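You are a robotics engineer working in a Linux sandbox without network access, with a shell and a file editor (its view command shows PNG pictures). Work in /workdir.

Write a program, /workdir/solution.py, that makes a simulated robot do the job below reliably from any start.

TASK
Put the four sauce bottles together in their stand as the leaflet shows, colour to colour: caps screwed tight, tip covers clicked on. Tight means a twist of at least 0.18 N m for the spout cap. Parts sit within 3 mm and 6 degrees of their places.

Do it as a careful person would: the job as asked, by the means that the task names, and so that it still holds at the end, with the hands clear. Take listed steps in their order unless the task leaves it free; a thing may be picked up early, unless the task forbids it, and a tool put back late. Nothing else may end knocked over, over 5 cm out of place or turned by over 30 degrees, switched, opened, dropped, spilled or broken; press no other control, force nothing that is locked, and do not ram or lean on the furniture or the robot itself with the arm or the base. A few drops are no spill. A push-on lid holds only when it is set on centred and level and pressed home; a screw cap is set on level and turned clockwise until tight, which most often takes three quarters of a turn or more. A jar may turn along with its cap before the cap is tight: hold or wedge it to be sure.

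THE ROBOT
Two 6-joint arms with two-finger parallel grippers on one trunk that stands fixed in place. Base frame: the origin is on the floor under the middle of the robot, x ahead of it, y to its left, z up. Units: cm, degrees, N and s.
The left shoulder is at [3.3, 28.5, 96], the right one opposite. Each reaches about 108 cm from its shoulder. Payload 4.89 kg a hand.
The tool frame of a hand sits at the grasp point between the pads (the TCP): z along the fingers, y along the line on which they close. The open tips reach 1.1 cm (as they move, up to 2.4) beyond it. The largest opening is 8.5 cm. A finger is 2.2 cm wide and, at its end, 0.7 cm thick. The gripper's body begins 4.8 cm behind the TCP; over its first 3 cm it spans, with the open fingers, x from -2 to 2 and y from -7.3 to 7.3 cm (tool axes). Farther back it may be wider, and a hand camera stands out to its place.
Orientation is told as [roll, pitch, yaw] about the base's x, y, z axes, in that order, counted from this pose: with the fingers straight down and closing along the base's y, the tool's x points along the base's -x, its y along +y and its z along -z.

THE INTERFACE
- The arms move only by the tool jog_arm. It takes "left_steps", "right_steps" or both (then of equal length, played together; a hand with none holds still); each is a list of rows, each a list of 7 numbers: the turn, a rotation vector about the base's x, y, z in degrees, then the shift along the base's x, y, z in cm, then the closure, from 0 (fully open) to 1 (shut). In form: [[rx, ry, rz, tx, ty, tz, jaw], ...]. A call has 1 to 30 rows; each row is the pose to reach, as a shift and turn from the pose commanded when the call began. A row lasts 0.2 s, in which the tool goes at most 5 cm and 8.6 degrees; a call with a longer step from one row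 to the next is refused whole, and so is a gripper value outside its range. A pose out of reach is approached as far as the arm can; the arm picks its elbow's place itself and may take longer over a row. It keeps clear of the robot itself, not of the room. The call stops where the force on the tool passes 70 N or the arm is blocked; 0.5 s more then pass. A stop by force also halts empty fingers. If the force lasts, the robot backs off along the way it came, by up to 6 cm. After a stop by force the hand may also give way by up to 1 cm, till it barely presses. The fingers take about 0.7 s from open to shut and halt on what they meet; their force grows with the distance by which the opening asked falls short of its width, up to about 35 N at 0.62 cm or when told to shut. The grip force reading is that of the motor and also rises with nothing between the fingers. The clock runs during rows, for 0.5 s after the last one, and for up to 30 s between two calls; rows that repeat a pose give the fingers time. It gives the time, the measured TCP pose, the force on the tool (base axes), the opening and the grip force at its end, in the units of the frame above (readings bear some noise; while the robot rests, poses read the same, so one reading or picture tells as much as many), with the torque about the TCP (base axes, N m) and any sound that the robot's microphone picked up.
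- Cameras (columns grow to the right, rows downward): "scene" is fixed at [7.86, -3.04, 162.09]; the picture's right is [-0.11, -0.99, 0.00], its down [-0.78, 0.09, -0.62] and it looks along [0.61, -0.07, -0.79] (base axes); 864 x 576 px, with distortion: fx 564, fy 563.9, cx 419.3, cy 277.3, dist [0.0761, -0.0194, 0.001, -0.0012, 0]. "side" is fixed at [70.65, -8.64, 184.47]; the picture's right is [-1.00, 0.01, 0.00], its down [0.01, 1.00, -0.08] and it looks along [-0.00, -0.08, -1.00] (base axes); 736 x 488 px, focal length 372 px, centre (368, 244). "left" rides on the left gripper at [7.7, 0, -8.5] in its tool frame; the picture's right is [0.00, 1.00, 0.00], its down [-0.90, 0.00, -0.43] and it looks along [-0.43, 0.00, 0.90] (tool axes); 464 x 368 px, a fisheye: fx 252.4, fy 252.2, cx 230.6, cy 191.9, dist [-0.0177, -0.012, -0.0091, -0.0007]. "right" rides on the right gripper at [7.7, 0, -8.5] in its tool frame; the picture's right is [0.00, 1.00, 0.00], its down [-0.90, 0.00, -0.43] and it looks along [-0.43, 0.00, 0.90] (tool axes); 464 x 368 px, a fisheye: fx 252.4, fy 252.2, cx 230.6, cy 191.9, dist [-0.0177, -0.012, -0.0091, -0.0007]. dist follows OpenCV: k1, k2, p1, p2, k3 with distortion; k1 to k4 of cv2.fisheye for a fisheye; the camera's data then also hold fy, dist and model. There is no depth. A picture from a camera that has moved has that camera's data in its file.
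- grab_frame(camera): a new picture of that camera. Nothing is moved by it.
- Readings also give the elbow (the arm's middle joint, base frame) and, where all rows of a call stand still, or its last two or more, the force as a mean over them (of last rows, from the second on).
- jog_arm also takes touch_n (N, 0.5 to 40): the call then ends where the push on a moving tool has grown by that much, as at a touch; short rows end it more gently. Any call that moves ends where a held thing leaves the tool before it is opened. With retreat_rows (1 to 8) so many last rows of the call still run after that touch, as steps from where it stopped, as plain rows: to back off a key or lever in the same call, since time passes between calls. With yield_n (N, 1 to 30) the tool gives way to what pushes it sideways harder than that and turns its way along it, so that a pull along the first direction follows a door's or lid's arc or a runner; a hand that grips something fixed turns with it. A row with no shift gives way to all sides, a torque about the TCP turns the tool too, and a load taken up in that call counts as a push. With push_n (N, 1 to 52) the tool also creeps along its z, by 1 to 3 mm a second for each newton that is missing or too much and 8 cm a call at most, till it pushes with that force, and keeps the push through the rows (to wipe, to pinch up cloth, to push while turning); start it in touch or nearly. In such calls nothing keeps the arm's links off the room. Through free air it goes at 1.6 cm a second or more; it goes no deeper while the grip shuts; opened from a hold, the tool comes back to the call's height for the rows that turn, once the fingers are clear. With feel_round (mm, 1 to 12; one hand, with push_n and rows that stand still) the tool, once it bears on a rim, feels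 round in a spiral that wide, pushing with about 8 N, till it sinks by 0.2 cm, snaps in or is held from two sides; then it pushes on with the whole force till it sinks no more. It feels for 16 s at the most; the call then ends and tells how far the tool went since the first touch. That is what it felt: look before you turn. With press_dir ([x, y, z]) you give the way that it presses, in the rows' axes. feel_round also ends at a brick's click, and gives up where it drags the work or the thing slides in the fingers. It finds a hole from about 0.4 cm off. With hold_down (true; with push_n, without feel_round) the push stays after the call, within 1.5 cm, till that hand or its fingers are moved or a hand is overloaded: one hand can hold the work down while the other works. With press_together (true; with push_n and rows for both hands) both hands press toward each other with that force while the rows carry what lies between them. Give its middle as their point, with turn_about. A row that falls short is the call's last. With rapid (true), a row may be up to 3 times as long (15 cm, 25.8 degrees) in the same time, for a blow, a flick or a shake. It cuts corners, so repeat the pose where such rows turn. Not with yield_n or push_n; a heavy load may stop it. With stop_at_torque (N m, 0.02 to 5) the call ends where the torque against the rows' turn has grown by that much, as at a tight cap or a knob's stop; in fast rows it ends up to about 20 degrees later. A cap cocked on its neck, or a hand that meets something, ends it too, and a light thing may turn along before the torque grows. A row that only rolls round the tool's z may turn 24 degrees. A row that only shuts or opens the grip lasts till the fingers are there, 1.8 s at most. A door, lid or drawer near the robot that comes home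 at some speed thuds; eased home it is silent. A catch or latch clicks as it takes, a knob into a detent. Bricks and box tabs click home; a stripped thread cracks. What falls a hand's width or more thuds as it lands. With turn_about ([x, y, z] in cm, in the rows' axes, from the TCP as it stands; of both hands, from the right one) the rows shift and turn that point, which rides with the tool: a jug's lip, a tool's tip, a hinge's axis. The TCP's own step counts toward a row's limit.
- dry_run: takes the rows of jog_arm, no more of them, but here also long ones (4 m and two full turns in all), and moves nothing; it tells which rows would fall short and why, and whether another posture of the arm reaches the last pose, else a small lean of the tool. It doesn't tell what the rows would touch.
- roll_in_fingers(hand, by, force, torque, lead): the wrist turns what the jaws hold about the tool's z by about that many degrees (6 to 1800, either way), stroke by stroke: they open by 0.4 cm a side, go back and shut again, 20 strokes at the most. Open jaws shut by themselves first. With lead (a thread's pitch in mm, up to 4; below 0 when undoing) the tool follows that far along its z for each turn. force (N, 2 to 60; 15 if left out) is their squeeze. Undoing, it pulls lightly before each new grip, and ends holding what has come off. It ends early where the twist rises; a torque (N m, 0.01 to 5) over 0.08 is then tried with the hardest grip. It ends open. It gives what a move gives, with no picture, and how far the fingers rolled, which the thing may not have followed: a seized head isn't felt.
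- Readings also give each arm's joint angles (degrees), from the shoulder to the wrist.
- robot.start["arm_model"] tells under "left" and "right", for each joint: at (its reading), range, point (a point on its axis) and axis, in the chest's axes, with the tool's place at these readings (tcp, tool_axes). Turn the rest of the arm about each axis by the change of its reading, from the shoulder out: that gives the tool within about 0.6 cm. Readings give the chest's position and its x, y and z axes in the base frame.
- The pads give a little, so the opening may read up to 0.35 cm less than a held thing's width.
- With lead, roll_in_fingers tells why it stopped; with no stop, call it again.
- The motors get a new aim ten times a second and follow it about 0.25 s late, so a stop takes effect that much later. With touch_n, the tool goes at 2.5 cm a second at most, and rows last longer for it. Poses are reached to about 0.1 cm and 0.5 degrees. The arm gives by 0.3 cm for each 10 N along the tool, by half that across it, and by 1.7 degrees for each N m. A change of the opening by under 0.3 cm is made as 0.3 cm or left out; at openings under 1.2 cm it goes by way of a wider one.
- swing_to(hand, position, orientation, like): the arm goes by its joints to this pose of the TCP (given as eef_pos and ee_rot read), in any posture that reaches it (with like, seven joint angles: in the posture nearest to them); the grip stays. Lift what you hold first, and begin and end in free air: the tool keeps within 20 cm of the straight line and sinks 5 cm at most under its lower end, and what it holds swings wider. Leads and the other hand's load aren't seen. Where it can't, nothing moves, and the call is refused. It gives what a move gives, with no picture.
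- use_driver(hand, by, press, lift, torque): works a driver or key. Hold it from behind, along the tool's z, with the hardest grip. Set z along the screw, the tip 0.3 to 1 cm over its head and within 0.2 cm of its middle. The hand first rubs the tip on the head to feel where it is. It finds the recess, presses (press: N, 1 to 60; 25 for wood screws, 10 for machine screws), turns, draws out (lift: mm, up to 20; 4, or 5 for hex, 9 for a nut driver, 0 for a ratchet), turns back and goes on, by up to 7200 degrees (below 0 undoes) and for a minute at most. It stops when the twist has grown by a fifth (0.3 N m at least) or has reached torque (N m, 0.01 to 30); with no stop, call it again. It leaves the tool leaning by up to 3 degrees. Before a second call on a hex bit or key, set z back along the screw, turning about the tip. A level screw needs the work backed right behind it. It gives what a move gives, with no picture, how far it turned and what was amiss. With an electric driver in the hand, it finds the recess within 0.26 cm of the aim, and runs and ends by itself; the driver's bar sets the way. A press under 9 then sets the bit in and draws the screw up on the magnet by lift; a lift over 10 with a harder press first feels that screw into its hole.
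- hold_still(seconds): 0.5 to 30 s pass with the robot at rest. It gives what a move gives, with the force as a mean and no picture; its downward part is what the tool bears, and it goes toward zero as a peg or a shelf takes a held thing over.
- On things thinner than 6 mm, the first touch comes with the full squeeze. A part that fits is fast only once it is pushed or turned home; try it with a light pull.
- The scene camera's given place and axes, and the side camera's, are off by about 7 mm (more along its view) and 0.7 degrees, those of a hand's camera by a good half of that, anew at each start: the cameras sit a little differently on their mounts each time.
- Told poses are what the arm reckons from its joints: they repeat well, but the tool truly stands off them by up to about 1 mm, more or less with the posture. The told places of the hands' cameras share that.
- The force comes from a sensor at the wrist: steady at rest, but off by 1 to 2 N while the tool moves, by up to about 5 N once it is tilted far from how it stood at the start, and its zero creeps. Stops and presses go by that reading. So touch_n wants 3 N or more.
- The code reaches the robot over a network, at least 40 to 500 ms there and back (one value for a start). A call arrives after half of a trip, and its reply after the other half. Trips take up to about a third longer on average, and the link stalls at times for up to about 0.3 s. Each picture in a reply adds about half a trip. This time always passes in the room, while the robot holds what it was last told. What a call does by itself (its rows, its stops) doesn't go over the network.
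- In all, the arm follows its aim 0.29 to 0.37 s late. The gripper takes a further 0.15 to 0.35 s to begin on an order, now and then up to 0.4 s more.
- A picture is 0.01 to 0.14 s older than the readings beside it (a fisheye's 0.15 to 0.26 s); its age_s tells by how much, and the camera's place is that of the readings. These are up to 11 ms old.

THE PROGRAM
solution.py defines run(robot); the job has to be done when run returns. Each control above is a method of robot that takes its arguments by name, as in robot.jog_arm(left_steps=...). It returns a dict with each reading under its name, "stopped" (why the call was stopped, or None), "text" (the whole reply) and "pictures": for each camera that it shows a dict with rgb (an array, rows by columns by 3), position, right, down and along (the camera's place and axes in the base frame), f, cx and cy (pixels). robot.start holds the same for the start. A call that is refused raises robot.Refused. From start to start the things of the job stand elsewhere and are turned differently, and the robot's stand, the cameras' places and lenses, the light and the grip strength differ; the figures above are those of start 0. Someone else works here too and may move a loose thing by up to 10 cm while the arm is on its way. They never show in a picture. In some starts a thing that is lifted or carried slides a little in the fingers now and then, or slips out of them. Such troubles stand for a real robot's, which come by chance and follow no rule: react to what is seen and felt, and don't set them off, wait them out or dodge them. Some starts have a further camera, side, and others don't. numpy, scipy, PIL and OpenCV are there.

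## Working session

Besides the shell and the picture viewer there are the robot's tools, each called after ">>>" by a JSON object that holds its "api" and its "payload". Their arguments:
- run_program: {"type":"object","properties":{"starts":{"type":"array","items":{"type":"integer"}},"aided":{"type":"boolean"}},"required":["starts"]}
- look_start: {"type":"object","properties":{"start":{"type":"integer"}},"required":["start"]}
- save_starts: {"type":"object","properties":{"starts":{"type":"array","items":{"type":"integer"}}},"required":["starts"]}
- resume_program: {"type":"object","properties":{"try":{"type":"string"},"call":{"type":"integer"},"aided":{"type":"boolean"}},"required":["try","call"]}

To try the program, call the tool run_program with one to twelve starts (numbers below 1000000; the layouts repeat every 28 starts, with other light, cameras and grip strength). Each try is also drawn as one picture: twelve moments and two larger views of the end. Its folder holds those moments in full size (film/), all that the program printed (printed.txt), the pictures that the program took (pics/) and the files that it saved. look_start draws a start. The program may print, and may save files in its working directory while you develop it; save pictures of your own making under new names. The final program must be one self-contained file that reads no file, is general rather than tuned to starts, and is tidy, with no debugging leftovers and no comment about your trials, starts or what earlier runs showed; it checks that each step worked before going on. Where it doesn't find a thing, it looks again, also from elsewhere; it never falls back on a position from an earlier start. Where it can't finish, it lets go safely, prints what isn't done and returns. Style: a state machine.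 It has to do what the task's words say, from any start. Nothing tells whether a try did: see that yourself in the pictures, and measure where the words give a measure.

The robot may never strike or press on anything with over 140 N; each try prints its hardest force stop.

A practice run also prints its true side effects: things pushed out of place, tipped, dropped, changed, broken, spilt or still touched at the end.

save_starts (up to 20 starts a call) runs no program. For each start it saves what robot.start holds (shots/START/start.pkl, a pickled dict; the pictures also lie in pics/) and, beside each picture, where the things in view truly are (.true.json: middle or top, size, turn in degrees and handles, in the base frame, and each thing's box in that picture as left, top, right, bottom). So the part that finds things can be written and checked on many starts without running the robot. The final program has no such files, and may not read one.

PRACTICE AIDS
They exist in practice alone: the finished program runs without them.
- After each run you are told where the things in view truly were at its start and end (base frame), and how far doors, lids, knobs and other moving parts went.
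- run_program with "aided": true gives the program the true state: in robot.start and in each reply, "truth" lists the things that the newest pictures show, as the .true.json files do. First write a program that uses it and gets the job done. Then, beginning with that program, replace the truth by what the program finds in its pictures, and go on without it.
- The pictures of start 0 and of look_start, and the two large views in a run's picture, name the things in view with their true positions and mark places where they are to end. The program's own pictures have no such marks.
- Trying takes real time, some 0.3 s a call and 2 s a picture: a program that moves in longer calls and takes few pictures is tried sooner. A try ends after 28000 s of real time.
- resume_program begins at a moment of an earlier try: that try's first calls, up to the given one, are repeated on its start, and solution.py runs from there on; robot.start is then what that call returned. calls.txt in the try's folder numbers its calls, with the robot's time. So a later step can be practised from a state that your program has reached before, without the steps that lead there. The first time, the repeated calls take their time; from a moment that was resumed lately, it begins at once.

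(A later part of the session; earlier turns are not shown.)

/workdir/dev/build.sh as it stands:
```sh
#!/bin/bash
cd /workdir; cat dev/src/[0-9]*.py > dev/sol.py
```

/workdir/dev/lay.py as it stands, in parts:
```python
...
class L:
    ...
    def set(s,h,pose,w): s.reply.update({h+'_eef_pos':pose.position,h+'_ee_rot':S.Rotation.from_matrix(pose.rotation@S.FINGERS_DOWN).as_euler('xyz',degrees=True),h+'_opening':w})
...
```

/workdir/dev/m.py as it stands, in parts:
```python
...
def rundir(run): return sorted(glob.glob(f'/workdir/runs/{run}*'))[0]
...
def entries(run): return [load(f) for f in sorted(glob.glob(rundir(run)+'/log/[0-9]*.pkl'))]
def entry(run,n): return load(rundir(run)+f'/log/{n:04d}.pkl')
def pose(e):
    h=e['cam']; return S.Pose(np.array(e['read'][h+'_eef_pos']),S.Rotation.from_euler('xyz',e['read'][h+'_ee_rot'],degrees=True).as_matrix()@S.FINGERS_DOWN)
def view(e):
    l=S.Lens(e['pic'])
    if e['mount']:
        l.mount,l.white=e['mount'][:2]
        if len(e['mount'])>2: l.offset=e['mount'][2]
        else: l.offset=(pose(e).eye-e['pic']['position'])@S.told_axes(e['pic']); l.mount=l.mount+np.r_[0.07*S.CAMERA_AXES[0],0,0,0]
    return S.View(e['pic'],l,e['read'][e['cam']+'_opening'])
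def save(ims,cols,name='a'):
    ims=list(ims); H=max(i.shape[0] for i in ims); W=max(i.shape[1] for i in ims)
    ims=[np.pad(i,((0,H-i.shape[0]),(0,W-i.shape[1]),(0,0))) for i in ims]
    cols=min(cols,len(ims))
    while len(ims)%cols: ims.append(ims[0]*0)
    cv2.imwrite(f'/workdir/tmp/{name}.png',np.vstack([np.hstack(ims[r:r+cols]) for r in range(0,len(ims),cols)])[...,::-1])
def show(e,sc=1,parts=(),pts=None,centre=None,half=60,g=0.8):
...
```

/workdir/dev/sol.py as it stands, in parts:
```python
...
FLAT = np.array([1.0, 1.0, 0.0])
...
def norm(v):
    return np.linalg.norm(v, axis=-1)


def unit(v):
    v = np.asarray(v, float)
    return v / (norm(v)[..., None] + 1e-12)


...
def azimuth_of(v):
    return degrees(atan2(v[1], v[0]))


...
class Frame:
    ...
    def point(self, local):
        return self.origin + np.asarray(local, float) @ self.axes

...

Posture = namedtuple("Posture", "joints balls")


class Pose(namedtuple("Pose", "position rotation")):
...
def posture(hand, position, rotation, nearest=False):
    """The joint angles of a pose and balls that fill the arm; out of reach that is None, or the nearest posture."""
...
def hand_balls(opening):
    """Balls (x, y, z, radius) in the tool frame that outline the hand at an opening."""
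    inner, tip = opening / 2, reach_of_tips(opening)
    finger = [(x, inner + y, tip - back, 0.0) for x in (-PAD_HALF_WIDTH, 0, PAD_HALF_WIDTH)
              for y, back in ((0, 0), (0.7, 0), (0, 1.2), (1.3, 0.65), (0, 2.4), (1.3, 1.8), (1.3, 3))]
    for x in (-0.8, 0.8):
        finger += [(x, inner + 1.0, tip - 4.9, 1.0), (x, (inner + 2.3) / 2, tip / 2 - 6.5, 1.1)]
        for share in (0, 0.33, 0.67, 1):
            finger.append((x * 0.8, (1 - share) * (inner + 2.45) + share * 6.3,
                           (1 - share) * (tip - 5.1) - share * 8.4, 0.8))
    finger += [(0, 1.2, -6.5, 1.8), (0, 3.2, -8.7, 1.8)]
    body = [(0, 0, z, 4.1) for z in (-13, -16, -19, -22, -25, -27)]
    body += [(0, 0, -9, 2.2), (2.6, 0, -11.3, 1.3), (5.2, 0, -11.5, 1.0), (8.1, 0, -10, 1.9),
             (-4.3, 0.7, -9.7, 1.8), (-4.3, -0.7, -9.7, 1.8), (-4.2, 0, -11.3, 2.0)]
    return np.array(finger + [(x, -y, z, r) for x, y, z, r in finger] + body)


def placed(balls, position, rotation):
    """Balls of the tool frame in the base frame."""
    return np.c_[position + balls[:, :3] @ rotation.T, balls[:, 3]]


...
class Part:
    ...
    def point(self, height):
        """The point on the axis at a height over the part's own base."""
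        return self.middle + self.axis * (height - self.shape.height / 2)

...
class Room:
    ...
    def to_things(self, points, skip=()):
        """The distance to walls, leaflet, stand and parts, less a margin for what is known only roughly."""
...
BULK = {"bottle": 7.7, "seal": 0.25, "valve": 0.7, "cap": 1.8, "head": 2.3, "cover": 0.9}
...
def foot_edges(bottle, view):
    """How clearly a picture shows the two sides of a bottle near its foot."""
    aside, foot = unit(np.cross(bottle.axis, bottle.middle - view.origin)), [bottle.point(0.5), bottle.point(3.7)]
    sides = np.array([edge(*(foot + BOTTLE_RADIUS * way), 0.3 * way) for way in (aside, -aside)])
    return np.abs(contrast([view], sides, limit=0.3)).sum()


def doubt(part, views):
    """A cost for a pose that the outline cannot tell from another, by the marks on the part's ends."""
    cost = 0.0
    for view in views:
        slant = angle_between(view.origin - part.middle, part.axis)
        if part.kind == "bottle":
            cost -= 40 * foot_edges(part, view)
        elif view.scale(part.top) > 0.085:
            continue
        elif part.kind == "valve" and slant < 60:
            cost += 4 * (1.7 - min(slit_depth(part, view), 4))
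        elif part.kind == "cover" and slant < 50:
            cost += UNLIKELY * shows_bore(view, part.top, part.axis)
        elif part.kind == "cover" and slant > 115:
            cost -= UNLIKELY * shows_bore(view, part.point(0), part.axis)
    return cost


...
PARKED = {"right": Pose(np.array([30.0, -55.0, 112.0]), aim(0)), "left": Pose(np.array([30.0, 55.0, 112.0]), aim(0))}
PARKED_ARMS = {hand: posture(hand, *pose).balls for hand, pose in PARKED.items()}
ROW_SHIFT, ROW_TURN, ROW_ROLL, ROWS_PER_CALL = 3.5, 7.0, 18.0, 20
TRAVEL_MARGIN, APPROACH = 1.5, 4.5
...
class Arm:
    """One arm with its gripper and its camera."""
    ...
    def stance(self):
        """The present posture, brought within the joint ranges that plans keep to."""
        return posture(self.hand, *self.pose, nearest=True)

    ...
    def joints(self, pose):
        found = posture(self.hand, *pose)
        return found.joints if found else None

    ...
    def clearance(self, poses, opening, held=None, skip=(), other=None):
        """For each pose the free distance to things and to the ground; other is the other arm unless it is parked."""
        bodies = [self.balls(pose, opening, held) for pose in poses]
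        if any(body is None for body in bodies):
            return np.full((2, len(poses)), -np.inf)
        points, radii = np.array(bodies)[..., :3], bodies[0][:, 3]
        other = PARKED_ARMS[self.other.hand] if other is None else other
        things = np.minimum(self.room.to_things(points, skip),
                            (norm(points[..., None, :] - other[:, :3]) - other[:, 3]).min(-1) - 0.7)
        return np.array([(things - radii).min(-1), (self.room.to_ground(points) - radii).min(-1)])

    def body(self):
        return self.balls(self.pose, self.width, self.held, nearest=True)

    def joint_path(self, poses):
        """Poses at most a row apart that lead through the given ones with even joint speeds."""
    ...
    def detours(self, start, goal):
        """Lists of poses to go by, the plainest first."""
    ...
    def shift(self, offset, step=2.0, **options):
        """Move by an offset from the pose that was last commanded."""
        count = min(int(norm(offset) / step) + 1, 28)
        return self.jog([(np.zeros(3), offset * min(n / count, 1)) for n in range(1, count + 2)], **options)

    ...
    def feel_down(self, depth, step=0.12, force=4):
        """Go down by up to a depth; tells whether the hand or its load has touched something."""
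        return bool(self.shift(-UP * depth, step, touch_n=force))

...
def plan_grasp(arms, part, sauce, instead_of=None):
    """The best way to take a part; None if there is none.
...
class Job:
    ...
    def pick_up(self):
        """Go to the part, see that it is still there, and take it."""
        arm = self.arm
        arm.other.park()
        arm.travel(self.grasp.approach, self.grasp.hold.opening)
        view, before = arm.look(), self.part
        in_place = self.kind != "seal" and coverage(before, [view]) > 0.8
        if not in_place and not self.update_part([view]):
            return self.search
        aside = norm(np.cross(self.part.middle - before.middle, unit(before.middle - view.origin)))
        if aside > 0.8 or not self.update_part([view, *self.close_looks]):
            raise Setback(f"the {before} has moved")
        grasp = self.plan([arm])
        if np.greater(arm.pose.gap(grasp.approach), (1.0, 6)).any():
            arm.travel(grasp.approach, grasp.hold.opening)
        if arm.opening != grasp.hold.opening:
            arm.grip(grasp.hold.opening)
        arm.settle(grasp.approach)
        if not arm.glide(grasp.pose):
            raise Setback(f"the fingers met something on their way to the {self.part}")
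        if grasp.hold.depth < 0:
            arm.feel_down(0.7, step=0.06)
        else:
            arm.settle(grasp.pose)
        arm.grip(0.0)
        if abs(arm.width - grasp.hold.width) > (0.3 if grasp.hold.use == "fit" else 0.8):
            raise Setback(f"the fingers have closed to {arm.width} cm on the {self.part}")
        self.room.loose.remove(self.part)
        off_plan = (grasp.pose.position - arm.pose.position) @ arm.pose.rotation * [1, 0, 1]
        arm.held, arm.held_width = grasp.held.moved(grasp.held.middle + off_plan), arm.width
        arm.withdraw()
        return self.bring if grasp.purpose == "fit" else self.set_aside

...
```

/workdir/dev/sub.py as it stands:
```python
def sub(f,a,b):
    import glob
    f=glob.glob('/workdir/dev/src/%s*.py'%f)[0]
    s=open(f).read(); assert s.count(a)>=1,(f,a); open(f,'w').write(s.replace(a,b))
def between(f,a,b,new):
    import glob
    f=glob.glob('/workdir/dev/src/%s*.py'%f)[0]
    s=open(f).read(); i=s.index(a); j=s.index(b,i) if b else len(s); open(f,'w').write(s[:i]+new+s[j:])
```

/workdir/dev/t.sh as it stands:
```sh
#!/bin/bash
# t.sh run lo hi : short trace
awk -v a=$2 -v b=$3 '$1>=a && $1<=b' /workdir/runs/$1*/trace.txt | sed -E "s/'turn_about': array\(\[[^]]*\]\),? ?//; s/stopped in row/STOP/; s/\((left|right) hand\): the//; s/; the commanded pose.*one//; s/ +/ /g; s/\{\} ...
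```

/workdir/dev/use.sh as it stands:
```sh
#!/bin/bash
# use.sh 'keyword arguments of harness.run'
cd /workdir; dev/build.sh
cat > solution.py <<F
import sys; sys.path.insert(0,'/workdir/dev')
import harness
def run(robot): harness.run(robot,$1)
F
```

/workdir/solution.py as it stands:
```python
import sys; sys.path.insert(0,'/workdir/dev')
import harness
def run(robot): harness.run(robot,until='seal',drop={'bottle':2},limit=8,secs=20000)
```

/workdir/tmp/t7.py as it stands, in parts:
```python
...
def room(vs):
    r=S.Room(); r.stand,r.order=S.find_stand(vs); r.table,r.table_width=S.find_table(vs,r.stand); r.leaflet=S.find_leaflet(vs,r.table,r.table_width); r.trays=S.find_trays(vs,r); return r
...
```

View /workdir/tmp/a.png

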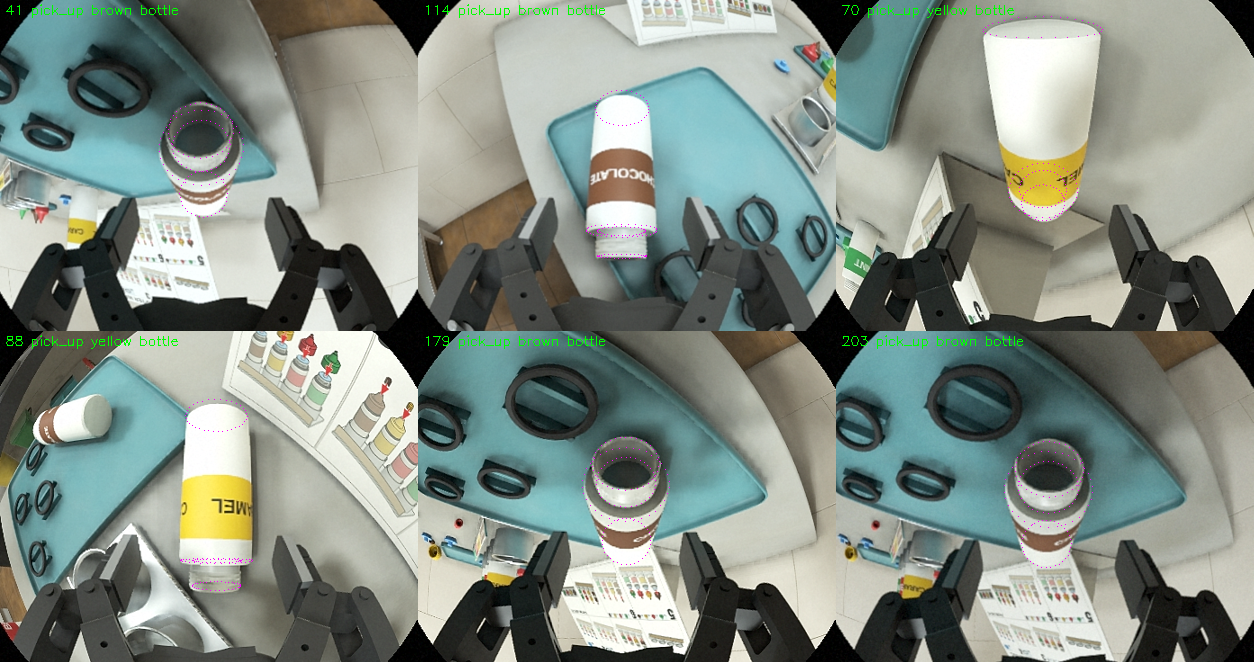

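```bash
cd /workdir/dev && cat > /tmp/e8.py <<'EOF'
from sub import *
sub('8_','''        aside = norm(np.cross(self.part.middle - before.middle, unit(before.middle - view.origin)))
''','''        shift = self.part.point(BULK[self.kind]) - before.point(BULK[self.kind])
        aside = norm(np.cross(shift, unit(before.middle - view.origin)))
''')
sub('5_','cost -= 40 * foot_edges(part, view)','cost -= 40 * foot_edges(part, view) * (abs(slant - 90) < 50)')
EOF
./py /tmp/e8.py; ./build.sh; sed -n 25,60p lay.py | cut -c1-200; cat > /tmp/c26.py <<'EOF'
from m import *
from lay import L
def mk(p,r): return S.Pose(np.array(p),S.Rotation.from_euler('xyz',r,degrees=True).as_matrix()@S.FINGERS_DOWN)
for P in (mk([37.3, 12.29, 86.34],[-28.2, 57.0, 151.6]),mk([37.2, 12.42, 80.89],[-28.2, 57.0, 151.0]),mk([35.67, 13.52, 80.59],[-28.3, 56.3, 151.5])):
  po=S.posture('right',*P); B=np.vstack([po.balls,S.placed(S.hand_balls(7.4),*P)]); O=S.PARKED_ARMS['left']
  print(po.joints,(S.norm(B[:,None,:3]-O[:,:3])-B[:,3:]-O[:,3]).min()); i=np.argsort(S.norm(B[:,:2]))[:3]; print(B[i])
e=entry('047_start73',38); room=e['room']; l=L(); l.set('right',pose(e),6); A=r,le=[S.Arm(l,h,room) for h in S.HANDS]; r.other,le.other=le,r; room.failed_grasps=[]
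p=[q for q in entry('047_start73',179)['room'].loose if q.kind=='bottle' and q.colour=='brown'][0]; room.loose=[q for q in room.loose if not(q.kind=='bottle' and q.colour=='brown')]+[p]
g=S.plan_grasp(A,p,'brown'); print(g.arm.hand,g.approach.position,g.pose.lean,r.joints(g.approach),r.stance.joints)
print(r.clearance([g.approach],7.4,other=le.body()).T, r.clearance([g.approach],7.4).T)
for vias in list(r.detours(r.pose,g.approach))[:3]:
    path=r.joint_path([r.pose,*vias,g.approach]); print(r.clearance(path,7.4,other=le.body())[0].round(1))
EOF
./py /tmp/c26.py
```

```text
    for kind in S.SEATS:
        for c,n in Counter(S.colour_of(kind,x) for x in S.SAUCES).items(): room.loose+=S.detect(vs,room,kind,c,n)
    room.ribs=[S.Frame(S.at_height(p.middle,72),room.table.yaw) for p in room.loose if p.kind=='seal']
    pickle.dump((room,T),open(f,'wb')); return room,T
def arms_of(r):
    l=L(); arms=[S.Arm(l,h,r) for h in S.HANDS]; arms[0].other,arms[1].other=arms[1],arms[0]; return arms
def check(s,r,T):
    out=[]
    for t in T:
        k=[k for k,n in NAMES.items() if t['name'].endswith(n)]
        if not k: continue
        P=[p for p in r.loose if p.kind==k[0]]; p=min(P,key=lambda p:S.norm(p.middle-t['centre'])); d=S.norm(p.middle-t['centre'])
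        if d>0.6 or abs(p.tilt-t['tilt'])>8: out.append(f"{t['name']} {t['centre']} tilt {t['tilt']}: d={d:.1f} tilt {p.tilt:.0f}")
    miss=[(k,c) for k in S.SEATS for c,n in Counter(S.colour_of(k,x) for x in S.SAUCES).items() if sum((p.kind,p.colour)==(k,c) for p in r.loose)<n]
    print(s,'truth',len(T),'missing',miss,'trays',len(r.trays),out,flush=True)
def plan(s,r):
    r=pickle.loads(pickle.dumps(r)); r.failed_grasps=[]; arms=arms_of(r); out=[]
    for kind in S.SEATS:
        for sauce in r.order:
            P=[p for p in r.loose if p.kind==kind and p.colour==S.colour_of(kind,sauce)]
            if P:
                p=P[0]; txt=f"{sauce[0]}{kind} {S.norm((p.middle-S.ARM_BASE['right'])*S.FLAT):.0f}/{p.tilt:.0f}:"
                for n in range(4):
                    t=time.time(); g=S.plan_grasp(arms,p,sauce)
                    if not g: txt+='NONE'; break
                    txt+=f" {g.arm.hand[0]}{g.purpose}{S.HOLDS[kind].index(g.hold) if g.hold in S.HOLDS[kind] else ''}({g.pose.lean:.0f},c{g.cost:.0f}"+(f",{time.time()-t:.0f}s)" if time.time()-t>2 el
                    if g.purpose=='fit': break
                    r.loose.remove(p)
                    if g.purpose=='push': p=p.moved(p.middle+g.way)
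                    else: p=S.plan_drop(g.arm,g.held,g.hold,S.drop_rotation(g.pose.rotation,g.held,g.purpose),p,sauce,g.purpose=='move').part
                    r.loose.append(p)
                r.loose.remove(p)
                if not g or n>1+(kind=='cap') or 's)' in txt or any('move%d'%k in txt for k in range(1,7)) or '-v' in sys.argv: out.append(txt)
            r.fitted[kind,sauce]=r.seat(kind,sauce)
        if kind=='cap': out+=[f'NO TIGHTEN {x}' for x in r.order if S.plan_tightening(arms,x) is None]
    print('    ',' | '.join(out),flush=True)
[  64.68   42.8   113.6   198.39  139.77 -122.64] 7.901805693116222
[[  4.79  -9.48 127.19   7.  ]
 [ 12.     2.    89.26   4.8 ]
 [ 12.95   4.02  91.26   4.8 ]]
[  64.96   50.23  111.72  203.16  140.35 -121.62] 6.25616455962242
[[  6.24  -6.06 123.19   7.  ]
 [ 11.87   2.23  83.94   4.8 ]
 [ 12.83   4.27  85.92   4.8 ]]
[  66.7    50.27  111.09  201.06  140.58 -119.52] 6.241824304805675
[[  5.15  -6.05 123.17   7.  ]
 [ 10.66   2.71  84.11   4.8 ]
 [ 11.57   4.83  86.02   4.8 ]]
right [42.3  19.58 80.12] 37.50000000011185 [ 59.35  45.14  94.46 158.21 123.16  58.38] [ 45.05  41.56  80.11 121.6   89.79 134.95]
[[1.68 4.91]] [[1.68 4.91]]
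[6.7 9.7 9.7 9.3 8.8 8.5 8.2 8.  7.9 7.9 7.9 8.  7.9 6.8 5.8 4.8 3.8 2.5 2.5 1.6 1.3 1.7 1.7]
[ 7.3 10.7 10.7 10.3  9.9  9.5  9.2  9.   8.9  8.9  8.9  8.5  7.6  6.8  6.   5.1  3.7  2.4  2.4  1.8  1.3  1.7  1.7]
[ 6.7  9.7 12.8 13.4 13.4 13.2 13.1 13.  12.9 12.  11.  10.   9.   8.1  7.1  6.1  5.2  4.4  3.4  2.3  2.3  2.4  2.6  1.6  1.3  1.7  1.7]
```

```bash
cd /workdir/dev && cat > /tmp/e9.py <<'EOF'
from sub import *
sub('6_','''PARKED_ARMS = {hand: posture(hand, *pose).balls for hand, pose in PARKED.items()}
''','''PARKED_ARMS = {hand: np.vstack([posture(hand, *pose).balls, placed(np.array(HAND_BODY), *pose)]) + [0, 0, 0, 1.5]
               for hand, pose in PARKED.items()}
''')
sub('1_','''    body = [(0, 0, z, 4.1) for z in (-13, -16, -19, -22, -25, -27)]
    body += [(0, 0, -9, 2.2), (2.6, 0, -11.3, 1.3), (5.2, 0, -11.5, 1.0), (8.1, 0, -10, 1.9),
             (-4.3, 0.7, -9.7, 1.8), (-4.3, -0.7, -9.7, 1.8), (-4.2, 0, -11.3, 2.0)]
    return np.array(finger + [(x, -y, z, r) for x, y, z, r in finger] + body)
''','''    return np.array(finger + [(x, -y, z, r) for x, y, z, r in finger] + HAND_BODY)
''')
sub('1_','''
Posture = namedtuple''','''HAND_BODY = [(0, 0, z, 4.1) for z in (-13, -16, -19, -22, -25, -27)] + [
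    (0, 0, -9, 2.2), (2.6, 0, -11.3, 1.3), (5.2, 0, -11.5, 1.0), (8.1, 0, -10, 1.9), (-4.3, 0.7, -9.7, 1.8),
    (-4.3, -0.7, -9.7, 1.8), (-4.2, 0, -11.3, 2.0)]
TRUNK_RADIUS = 7.0

Posture = namedtuple''')
sub('6_','''        things = np.minimum(self.room.to_things(points, skip),
                            (norm(points[..., None, :] - other[:, :3]) - other[:, 3]).min(-1) - 0.7)
''','''        things = np.min([self.room.to_things(points, skip), norm(points * FLAT) - TRUNK_RADIUS,
                         (norm(points[..., None, :] - other[:, :3]) - other[:, 3]).min(-1) - 0.7], 0)
''')
EOF
./py /tmp/e9.py; ./build.sh; cp /tmp/l1.txt /tmp/l1o.txt;  cp /tmp/l2.txt /tmp/l2o.txt; (./py lay.py $(seq 28 41) > /tmp/l1.txt &  ./py lay.py $(seq 42 55) > /tmp/l2.txt; wait); diff /tmp/l1.txt /tmp/l1o.txt; diff /tmp/l2.txt /tmp/l2o.txt; ./use.sh "drop={'bottle':1,'cap':3,'cover':4},limit=24,secs=20000,most=2500,verbose=False"
```

```text
(no output)
```

>>> {"api": "run_program", "payload": {"starts": [73,74], "aided": true}}

```text
start 73: the program ran to its end; ended at 1675 s after 760 calls; force stops 0; side effects: sauce caramel cap on the floor; picture: runs/048_start73/film.png
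truly, at the start (base frame, cm): bottle stand middle [65.4, -5.9, 74.4], turned -45.0 degrees; chocolate bottle middle [46.9, 17.7, 79.1], turned -45.0 degrees; neck seal middle [38.0, 16.0, 73.6], turned -45.0 degrees; drip valve middle [65.5, -21.1, 73.0], turned -163.0 degrees; caramel bottle middle [57.8, 36.4, 78.5], turned 93.0 degrees; neck seal middle [44.4, 9.6, 73.6], turned -45.0 degrees; drip valve middle [86.5, -27.5, 73.6], turned -45.0 degrees; berry bottle middle [42.6, -10.0, 78.5], turned -136.0 degrees; neck seal middle [36.6, 8.2, 73.6], turned -45.0 degrees; drip valve middle [51.5, -19.4, 73.0], turned -90.0 degrees; mint bottle middle [80.7, -3.4, 78.5], turned -2.0 degrees; neck seal middle [43.7, 1.8, 73.6], turned -45.0 degrees; drip valve middle [64.7, -31.6, 73.0], turned 85.0 degrees; spout cap middle [105.0, -33.7, 73.7], turned -161.0 degrees; tip cover middle [69.0, -34.4, 72.7], turned 77.0 degrees; spout cap middle [76.7, -41.1, 74.2], turned -19.0 degrees
truly, at the end (base frame, cm): bottle stand middle [65.4, -5.9, 74.4], turned -45.0 degrees; chocolate bottle middle [58.5, 2.2, 79.5], turned -112.0 degrees; neck seal middle [58.5, 2.3, 84.6], turned -134.0 degrees; drip valve middle [63.4, -2.9, 86.3], turned -118.0 degrees; caramel bottle middle [63.4, -2.9, 79.5], turned 33.0 degrees; neck seal middle [68.5, -7.7, 84.4], turned 105.0 degrees; drip valve middle [58.5, 2.1, 86.3], turned 1.0 degrees; berry bottle middle [68.5, -7.7, 79.5], turned 43.0 degrees; neck seal middle [63.5, -2.8, 84.4], turned -135.0 degrees; drip valve middle [73.6, -12.7, 86.3], turned -164.0 degrees; mint bottle middle [73.5, -12.7, 79.5], turned 167.0 degrees; neck seal middle [73.5, -12.8, 84.4], turned -72.0 degrees; spout cap middle [109.4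, -19.5, 73.7], turned -43.0 degrees; tip cover middle [69.0, -34.4, 72.7], turned 77.0 degrees; spout cap middle [71.4, -69.2, 2.8], turned 15.0 degrees; tip cover middle [84.5, -49.8, 72.7], turned 65.0 degrees
    injected drop 28 bottle
    28 bring ['heard: thud'] None
Setback in bring: the brown bottle has slipped.
    29 search
    injected drop 292 cap
Setback in set_aside: the brown cap has slipped.
    295 search
Setback in find_part: there is no way to take the brown cap.
    injected drop 321 cap
    321 set_aside ['heard: thud, thud'] None
Setback in set_aside: the yellow cap has slipped.
Setback in search: the yellow cap is nowhere to be seen.
    injected drop 369 cap
    369 bring ['heard: thud'] None
Setback in bring: the red cap has slipped.
    372 search
Setback in find_part: there is no way to take the brown cap.
Setback in find_part: there is no way to take the brown cap.
Setback in search: the yellow cap is nowhere to be seen.
Setback in search: the yellow cap is nowhere to be seen.
Setback in find_part: there is no way to take the brown cap.
Setback in find_part: there is no way to take the brown cap.
Setback in search: the yellow cap is nowhere to be seen.
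Setback in find_part: there is no way to take the brown cap.
Setback in find_part: there is no way to take the brown cap.
The red cap is tight at 0.44 N m.
The green cap is tight at 0.54 N m.
    injected drop 657 cover
Setback in bring: the red cover has slipped.
    660 search
    injected drop 705 cover
Setback in bring: the green cover has slipped.
    708 search
Not done: cap (brown), cap (yellow), tightening of the cap (brown), tightening of the cap (yellow), cover (brown), cover (yellow).
calls 760 t 1675.4 cpu 71 setbacks 17

start 74: the program ran to its end; ended at 2256 s after 986 calls; force stops 1, the hardest at 70 N; side effects: none; picture: runs/048_start74/film.png
truly, at the start (base frame, cm): bottle stand middle [74.2, -4.8, 74.4], turned -46.0 degrees; chocolate bottle middle [54.0, 17.7, 79.1], turned -45.0 degrees; neck seal middle [45.1, 16.0, 73.6], turned -45.0 degrees; drip valve middle [109.6, -38.7, 73.0], turned -31.0 degrees; caramel bottle middle [57.4, 27.0, 79.1], turned 51.0 degrees; neck seal middle [51.5, 9.6, 73.6], turned -45.0 degrees; drip valve middle [93.7, -25.5, 73.6], turned -47.0 degrees; berry bottle middle [75.7, 9.6, 78.5], turned -149.0 degrees; neck seal middle [43.7, 8.2, 73.6], turned -45.0 degrees; drip valve middle [87.6, -26.3, 73.6], turned -47.0 degrees; mint bottle middle [63.8, 19.5, 79.1], turned -123.0 degrees; neck seal middle [50.8, 1.8, 73.6], turned -45.0 degrees; drip valve middle [65.5, -18.0, 73.0], turned 166.0 degrees; spout cap middle [102.8, -17.0, 75.3], turned -47.0 degrees; tip cover middle [98.7, -41.9, 72.7], turned -111.0 degrees; spout cap middle [78.9, -38.4, 74.2], turned 68.0 degrees
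truly, at the end (base frame, cm): bottle stand middle [74.2, -4.8, 74.4], turned -46.0 degrees; chocolate bottle middle [67.4, 3.2, 79.5], turned 163.0 degrees; neck seal middle [67.4, 3.3, 84.4], turned -136.0 degrees; drip valve middle [82.3, -11.8, 86.3], turned -87.0 degrees; caramel bottle middle [72.3, -1.8, 79.5], turned -127.0 degrees; neck seal middle [77.2, -6.9, 84.4], turned -89.0 degrees; drip valve middle [72.3, -1.8, 86.3], turned -122.0 degrees; berry bottle middle [77.3, -6.9, 79.5], turned 18.0 degrees; neck seal middle [72.3, -1.9, 84.4], turned -74.0 degrees; drip valve middle [67.4, 3.2, 86.3], turned -3.0 degrees; mint bottle middle [82.3, -11.8, 79.5], turned 55.0 degrees; neck seal middle [82.3, -11.9, 84.4], turned -100.0 degrees; drip valve middle [77.3, -6.9, 86.3], turned 80.0 degrees; spout cap middle [100.9, -8.0, 74.3], turned -82.0 degrees; tip cover middle [98.7, -41.9, 72.7], turned -111.0 degrees; spout cap middle [72.3, -1.8, 87.4], turned 111.0 degrees
    injected drop 28 bottle
    28 bring ['heard: thud'] None
Setback in bring: the brown bottle has slipped.
    29 search
    203 search
Setback in pick_up: the fingers have closed to 0.0 cm on the black seal.
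Setback in pick_up: the fingers have closed to 0.41 cm on the black seal.
Setback in pick_up: the fingers have closed to 0.0 cm on the black seal.
    injected drop 373 cap
    373 set_aside ['heard: thud'] None
Setback in set_aside: the brown cap has slipped.
    376 search
Setback in find_part: there is no way to take the brown cap.
    injected drop 398 cap
    398 set_aside ['heard: thud'] None
Setback in set_aside: the yellow cap has slipped.
    401 search
    433 search
    446 search
Setback in pick_up: the fingers met something on their way to the red cap.
    injected drop 635 cap
    635 set_aside ['heard: thud'] None
Setback in set_aside: the green cap has slipped.
    638 search
Setback in find_part: there is no way to take the brown cap.
Setback in find_part: there is no way to take the brown cap.
Setback in find_part: there is no way to take the brown cap.
Setback in find_part: there is no way to take the brown cap.
Setback in find_part: there is no way to take the brown cap.
Setback in find_part: there is no way to take the brown cap.
The yellow cap is tight at 0.33 N m.
The red cap is tight at 0.33 N m.
The green cap is tight at 0.36 N m.
    injected drop 837 cover
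Setback in set_aside: the yellow cover has slipped.
    840 search
    injected drop 886 cover
    886 bring ['heard: thud'] None
Setback in bring: the red cover has slipped.
    889 search
    injected drop 932 cover
Setback in set_aside: the green cover has slipped.
    935 search
Not done: cap (brown), tightening of the cap (brown), cover (brown).
calls 986 t 2255.8 cpu 125 setbacks 18
```

```bash
cd /workdir/dev && cp sol.py ../tmp/sol_048.py && cat > /tmp/c27.py <<'EOF'
from m import *
ims=[]
for R,ns in (('048_start73',range(283,312)),('048_start74',list(range(203,262))+list(range(366,390)))):
  for n in ns:
    if not os.path.exists(rundir(R)+f'/log/{n:04d}.pkl'): continue
    e=entry(R,n)
    if e['state'] in('find_part','pick_up'): ims.append(show(e,0.56,[e['part']] if e['state']=='pick_up' else []))
save(ims,5)
EOF
./py /tmp/c27.py; grep -n "70 N\|force" ../runs/048_start74/trace.txt | grep -v "as much" | cut -c1-300 | head
```

```text
242:242 pick_up r 3 [0. 0. 0. 0. 0. 0. 1.] {} -> [50.35, 2.08, 76.21] [-14.4, -0.2, 153.4] F [-0.8, -0.2, 0.0] T [0.05, -0.1, -0.05] w 0.0 stopped in row 1 (right hand): the force on the tool passed its limit at 70 N (the readings are from after the stop); the commanded pose is now the measured one 
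```

View /workdir/tmp/a.png

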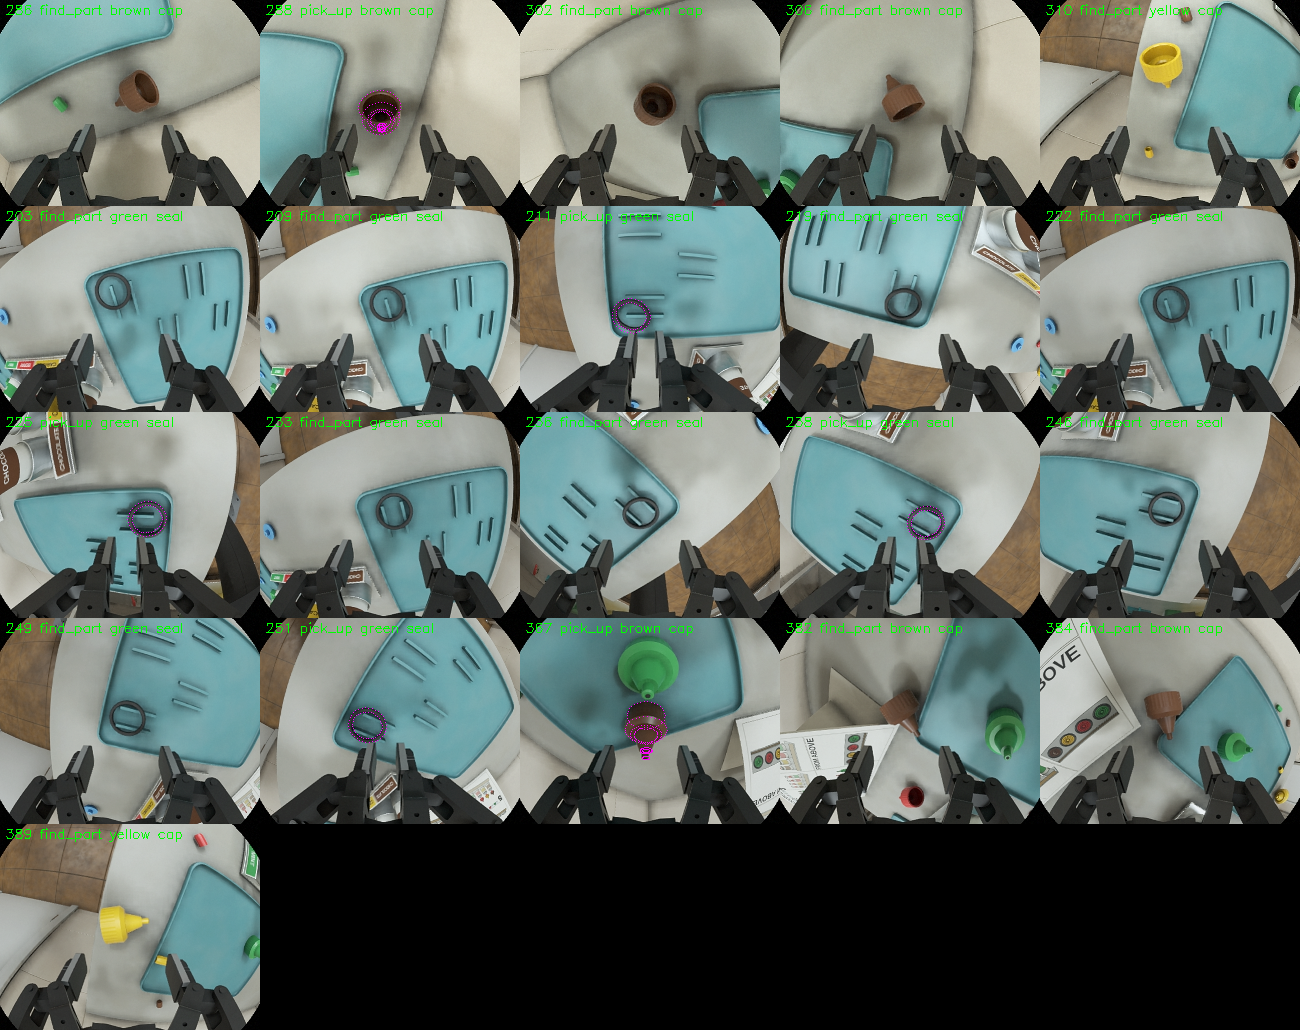

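```bash
cd /workdir/dev && ./t.sh 048_start74 210 256 175 | grep "pick_up" ; cat > /tmp/c28.py <<'EOF'
from m import *
R='048_start74'; last=None
for e in entries(R):
    if e['n']>260: break
    t=[(t['centre'],t['tilt']) for t in e['truth'] if 'seal' in t['name'] and S.norm(np.array(t['centre'])-[49,2,73])<4.5]
    if t and (t!=last or e['n']>200): print(e['n'],e['state'],t,e['part'] and (e['part'].middle,round(e['part'].tilt),round(S.azimuth_of(e['part'].axis)))); last=t
print([f.origin for f in e['room'].ribs])
EOF
./py /tmp/c28.py
```

```text
210 pick_up r 17 [ -0.04 -0.32 -75.67 0.31 0.8 -1.17 0.81] -> [51.72, 1.22, 80.46] [-0.1, -0.1, -45.3] F [0.1, -0.2, 0.5] T [0.03, 0.01, -0.01] w 1.57 t 470.2
211 pick_up picture right
212 pick_up r 4 [13.52 -3.1 -0.64 -0.2 -1.18 0.18 0.79] -> [51.55, 0.02, 80.69] [11.7, 7.2, -45.4] F [-0.4, 0.4, -0.4] T [-0.03, -0.06, -0.04] w 1.88 t 472.7
213 pick_up r 5 [ 0.06 0.15 0.22 0.09 0.55 -4.52 0.79] {'touch_n': 6.0} -> [51.6, 0.51, 76.11] [11.7, 7.2, -45.4] F [-0.2, 0.7, 0.1] T [-0.09, -0.03, -0.02] w 1.88 t 475.5
214 pick_up r 13 [ 0. 0. 0. -0. -0. -0.7 0.79] {'touch_n': 4} -> [51.62, 0.56, 76.02] [11.7, 7.2, -45.4] F [-0.2, 0.6, 0.6] T [-0.03, -0.04, -0.02] w 1.83 STOP 6 as much as wa
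215 pick_up r 3 [0. 0. 0. 0. 0. 0. 1.] -> [51.62, 0.57, 76.19] [11.7, 7.2, -45.4] F [-0.9, -0.2, 4.3] T [-0.04, -0.09, -0.03] w 0.0 t 479.4
223 pick_up r 20 [ 5.67 -15.58 99.21 -0.16 -0.13 -0.64 0.79] -> [51.17, 0.23, 80.69] [-13.0, -7.1, 130.5] F [-0.6, 0.5, 0.0] T [-0.04, -0.08, -0.04] w 1.83 t 500.9
224 pick_up r 1 [ 0.06 0.26 -0.16 -0.01 0.04 0.02 0.79] -> [51.21, 0.34, 80.68] [-12.7, -7.5, 130.5] F [-0.8, 0.5, -0.3] T [-0.04, -0.12, -0.03] w 1.83 t 501.9
225 pick_up picture right
226 pick_up r 2 [-1.3 1.42 -3.82 0.1 -0.04 0.01 0.79] -> [51.29, 0.25, 80.71] [-10.7, -7.3, 126.4] F [-0.6, 0.3, -0.1] T [-0.03, -0.09, -0.04] w 1.83 t 504.0
227 pick_up r 5 [ 0.1 -0.01 0.03 0.19 0.53 -4.49 0.79] {'touch_n': 6.0} -> [51.42, 0.84, 76.22] [-10.7, -7.3, 126.4] F [-0.2, 0.5, 0.1] T [-0.05, -0.01, -0.01] w 1.83 t 506.9
228 pick_up r 13 [ 0. 0. 0. -0. -0. -0.7 0.79] {'touch_n': 4} -> [51.46, 0.79, 76.07] [-10.7, -7.3, 126.3] F [-0.2, 0.3, 0.2] T [-0.02, -0.04, -0.02] w 1.83 STOP 8 as much as 
229 pick_up r 3 [0. 0. 0. 0. 0. 0. 1.] -> [51.52, 0.79, 76.32] [-10.8, -7.2, 126.4] F [-0.4, -0.6, 5.9] T [-0.1, 0.0, -0.05] w 0.41 t 511.0
237 pick_up r 6 [ 11.11 -9.51 -20.03 0.31 1.74 -0.61 0.79] -> [49.4, 1.97, 80.86] [-12.6, 7.4, 159.3] F [-0.4, -0.1, -0.9] T [0.05, -0.1, -0.02] w 1.8 t 530.4
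238 pick_up picture right
239 pick_up r 4 [ 4.43 6.15 -5.53 0.68 -0.35 -0.09 0.79] -> [50.1, 1.64, 80.74] [-14.0, 0.0, 153.4] F [-1.0, 0.0, 0.0] T [0.02, -0.14, -0.06] w 1.8 t 532.9
240 pick_up r 4 [ 0.19 -0.09 0.26 0.22 0.47 -4.44 0.79] {'touch_n': 6.0} -> [50.33, 2.12, 76.32] [-14.4, -0.1, 153.4] F [-0.3, 0.0, 0.4] T [0.01, -0.04, -0.02] w 1.8 t 535.7
241 pick_up r 13 [ 0. 0. 0. -0. -0. -0.7 0.79] {'touch_n': 4} -> [50.29, 2.08, 76.03] [-14.4, -0.2, 153.4] F [-0.2, 0.1, 0.9] T [0.01, -0.06, -0.01] w 1.8 STOP 9 as much as wa
242 pick_up r 3 [0. 0. 0. 0. 0. 0. 1.] -> [50.35, 2.08, 76.21] [-14.4, -0.2, 153.4] F [-0.8, -0.2, 0.0] T [0.05, -0.1, -0.05] w 0.0 STOP 1 force on the tool passed its limit a
250 pick_up r 6 [ 8.3 -11.41 17.32 -1.12 1.48 -0.64 0.79] -> [49.48, 2.04, 80.73] [12.1, -7.3, -13.3] F [-0.2, -0.1, -0.4] T [0.06, -0.04, -0.03] w 1.8 t 556.1
251 pick_up picture right
252 pick_up r 16 [ 4.98 5.93 -65.02 1.38 -0.81 -0.12 0.79] -> [50.9, 1.2, 80.58] [11.1, -0.1, -78.2] F [-0.1, -0.5, -0.5] T [0.08, -0.01, 0.01] w 1.8 t 561.1
253 pick_up r 4 [ 0.15 -0.23 -0.17 0.4 0.12 -4.44 0.79] {'touch_n': 6.0} -> [51.28, 1.3, 76.16] [11.3, 0.4, -78.7] F [0.3, -0.4, 0.0] T [0.07, 0.04, 0.01] w 1.8 t 563.9
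254 pick_up r 13 [ 0. 0. 0. -0. -0. -0.7 0.79] {'touch_n': 4} -> [51.27, 1.3, 76.01] [11.3, 0.3, -78.7] F [0.3, -0.3, 0.3] T [0.07, 0.02, 0.01] w 1.8 STOP 7 as much as was ask
255 pick_up r 3 [0. 0. 0. 0. 0. 0. 1.] -> [51.31, 1.27, 76.04] [11.3, 0.0, -78.6] F [0.2, -3.7, 0.2] T [-0.02, 0.03, 0.05] w 0.64 t 567.9
256 pick_up r 4 [ 0. 0. 0. -0.43 -0.09 4.48 1. ] -> [50.93, 1.2, 80.48] [11.3, 0.2, -78.7] F [0.2, -0.8, -0.8] T [0.13, 0.01, 0.01] w 0.41 t 569.5
4 survey [([50.8, 1.8, 73.6], 0)] None
33 search [([50.5, -0.1, 73.4], 14)] (array([53.68, 20.47, 96.67]), 49, -60)
201 check_fit [([50.5, -0.1, 73.4], 14)] (array([51.46,  9.64, 73.65]), 0, 0)
203 find_part [([50.5, -0.1, 73.4], 14)] (array([51.02,  2.24, 73.65]), 0, 0)
205 search [([50.5, -0.1, 73.4], 14)] (array([51.02,  2.24, 73.65]), 0, 0)
207 search [([50.5, -0.1, 73.4], 14)] (array([51.02,  2.24, 73.65]), 0, 0)
209 find_part [([50.5, -0.1, 73.4], 14)] (array([50.57, -0.16, 73.65]), 0, 0)
211 pick_up [([50.5, -0.1, 73.4], 14)] (array([50.35, -0.13, 73.65]), 0, 0)
219 find_part [([50.1, 0.2, 73.4], 15)] (array([50.44, -0.11, 73.32]), 13, -106)
222 find_part [([50.1, 0.2, 73.4], 15)] (array([50.44, -0.11, 73.32]), 13, -106)
225 pick_up [([50.1, 0.2, 73.4], 15)] (array([50.16,  0.28, 73.37]), 15, -111)
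233 find_part [([49.8, 1.0, 73.3], 13)] (array([50.16,  0.26, 73.39]), 15, -99)
236 find_part [([49.8, 1.0, 73.3], 13)] (array([50.16,  0.26, 73.39]), 15, -99)
238 pick_up [([49.8, 1.0, 73.3], 13)] (array([49.78,  1.07, 73.37]), 15, -140)
246 find_part [([50.0, 1.0, 73.3], 13)] (array([49.79,  1.04, 73.37]), 15, -132)
249 find_part [([50.0, 1.0, 73.3], 13)] (array([49.79,  1.04, 73.37]), 15, -132)
251 pick_up [([50.0, 1.0, 73.3], 13)] (array([49.96,  1.08, 73.34]), 14, -133)
[array([51.64,  9.87, 72.  ]), array([51.02,  2.24, 72.  ]), array([44.  ,  8.52, 72.  ]), array([45.33, 16.29, 72.  ])]
```

```bash
cd /workdir/dev && cat > /tmp/e10.py <<'EOF'
from sub import *
sub('8_','''            arm.feel_down(0.7, step=0.06)
        else:''','''            arm.feel_down(0.7, step=0.06)
            slope = abs(grasp.pose.rotation[2, 1])
            if slope > 0.05:  # the upper finger sinks as it shuts
                arm.shift(UP * slope * grasp.hold.opening / 2)
        else:''')
EOF
./py /tmp/e10.py; cat drops.py | cut -c1-200; (./py drops.py cap 60 > /tmp/d1.txt & ./py drops.py cover 60 > /tmp/d2.txt; wait); tail -n 20 /tmp/d1.txt /tmp/d2.txt | cut -c1-200; ./use.sh "limit=24,secs=20000,most=2500,verbose=False"
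```

```text
"drops.py kind n: plan chains for parts dropped at random places"
from lay import *
kind=sys.argv[1]; N=int(sys.argv[2]); rng=np.random.default_rng(int(sys.argv[3]) if len(sys.argv)>3 else 0)
C=Counter()
for i in range(N):
    s=28+rng.integers(28); r=pickle.loads(pickle.dumps(room_of(s)[0])); r.failed_grasps=[]; arms=arms_of(r)
    for k in S.SEATS:
        if k==kind: break
        r.loose=[p for p in r.loose if p.kind!=k]
        for x in r.order: r.fitted[k,x]=r.seat(k,x)
    sauce=r.order[rng.integers(4)]; P=[p for p in r.loose if p.kind==kind and p.colour==S.colour_of(kind,sauce)]
    if not P: continue
    p0=P[rng.integers(len(P))]; r.loose.remove(p0)
    tilt=rng.choice({'bottle':[90],'seal':[0],'valve':[143,143,180,0],'cap':[90,121],'cover':[90]}[kind])
    while True:
        t=rng.random(); c=p0.middle*(1-t)+r.cup(sauce)*t+rng.normal(0,4,3)
        p=p0.moved(c,np.sin(np.radians(tilt))*S.heading(rng.random()*360)+np.cos(np.radians(tilt))*S.UP); p=p.resting_on(r.floor_under(c)); b=p.circles([(a,h) for a,h in p.shape.outline]+([(2.5,h) for
        if r.to_things(b).min()>0 and r.to_ground(b).min()>-0.05 and r.inside_table(b).min()>0: break
    txt=''; first=p; t0=time.time()
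    for n in range(5):
        r.loose.append(p); g=S.plan_grasp(arms,p,sauce)
        if not g: txt+=' NONE'; break
        txt+=f" {g.purpose}{S.HOLDS[kind].index(g.hold)}"
        if g.purpose=='fit': break
        r.loose.remove(p); p=S.plan_drop(g.arm,g.held,g.hold,S.drop_rotation(g.pose.rotation,g.held,g.purpose),p,sauce,g.purpose=='move').part
        if p.tilt>1:
            txt+='>%d'%(round(p.tilt/10)*10)
            if kind=='valve': p=p.moved(p.middle,np.sin(np.radians(143))*S.unit(p.axis*S.FLAT)+np.cos(np.radians(143))*S.UP).resting_on(r.floor_under(p.middle))
    C[str(tilt)+txt]+=1
    if not g or g.purpose!='fit' or time.time()-t0>20: print(s,tilt,txt,r.stand.local(first.middle),'%.0f'%(S.azimuth_of(first.axis)-r.stand.yaw),'things %.1f leaflet %.1f steps %.1f'%(r.to_things(fir
print(kind,dict(C))
==> /tmp/d1.txt <==
48 121  NONE [6.77 6.78 1.65] 221 things 1.8 leaflet 14.7 steps 10.1 3s
50 121  NONE [-1.    7.69  1.65] -16 things 2.7 leaflet 13.0 steps 15.1 5s
38 90  NONE [14.44  7.41  2.21] -31 things 2.4 leaflet 14.4 steps 1.8 2s
cap {'121 raise0 fit0': 19, '90 move2>90 raise0 fit0': 3, '90 move0>90 raise0 fit0': 5, '121 move0>120 raise0 fit0': 9, '90 raise0 fit0': 19, '121 NONE': 2, '90 NONE': 1, '90 move1>90 raise0 fit0': 1,

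==> /tmp/d2.txt <==
48 90  NONE [15.8  -4.83  0.66] 99 things 1.4 leaflet 22.8 steps 1.0 2s
41 90  NONE [48.1  12.77  0.66] 42 things 5.6 leaflet 26.0 steps 6.0 0s
40 90  NONE [ 5.47 -6.73  0.66] -134 things 1.7 leaflet 30.0 steps 11.4 3s
32 90  NONE [ 8.08 -6.09  0.66] -20 things 1.1 leaflet 27.1 steps 9.3 3s
39 90  NONE [10.87  6.44  0.66] 147 things 1.4 leaflet 14.0 steps 6.8 3s
29 90  NONE [ 6.99 -6.07  0.66] 109 things 1.1 leaflet 28.6 steps 10.9 3s
cover {'90 move1>90 fit0': 9, '90 fit0': 19, '90 move5>90 fit0': 1, '90 NONE': 6, '90 move2>90 fit0': 3, '90 move0>90 fit0': 18, '90 move4>90 fit0': 2, '90 move3>90 fit0': 2}
```

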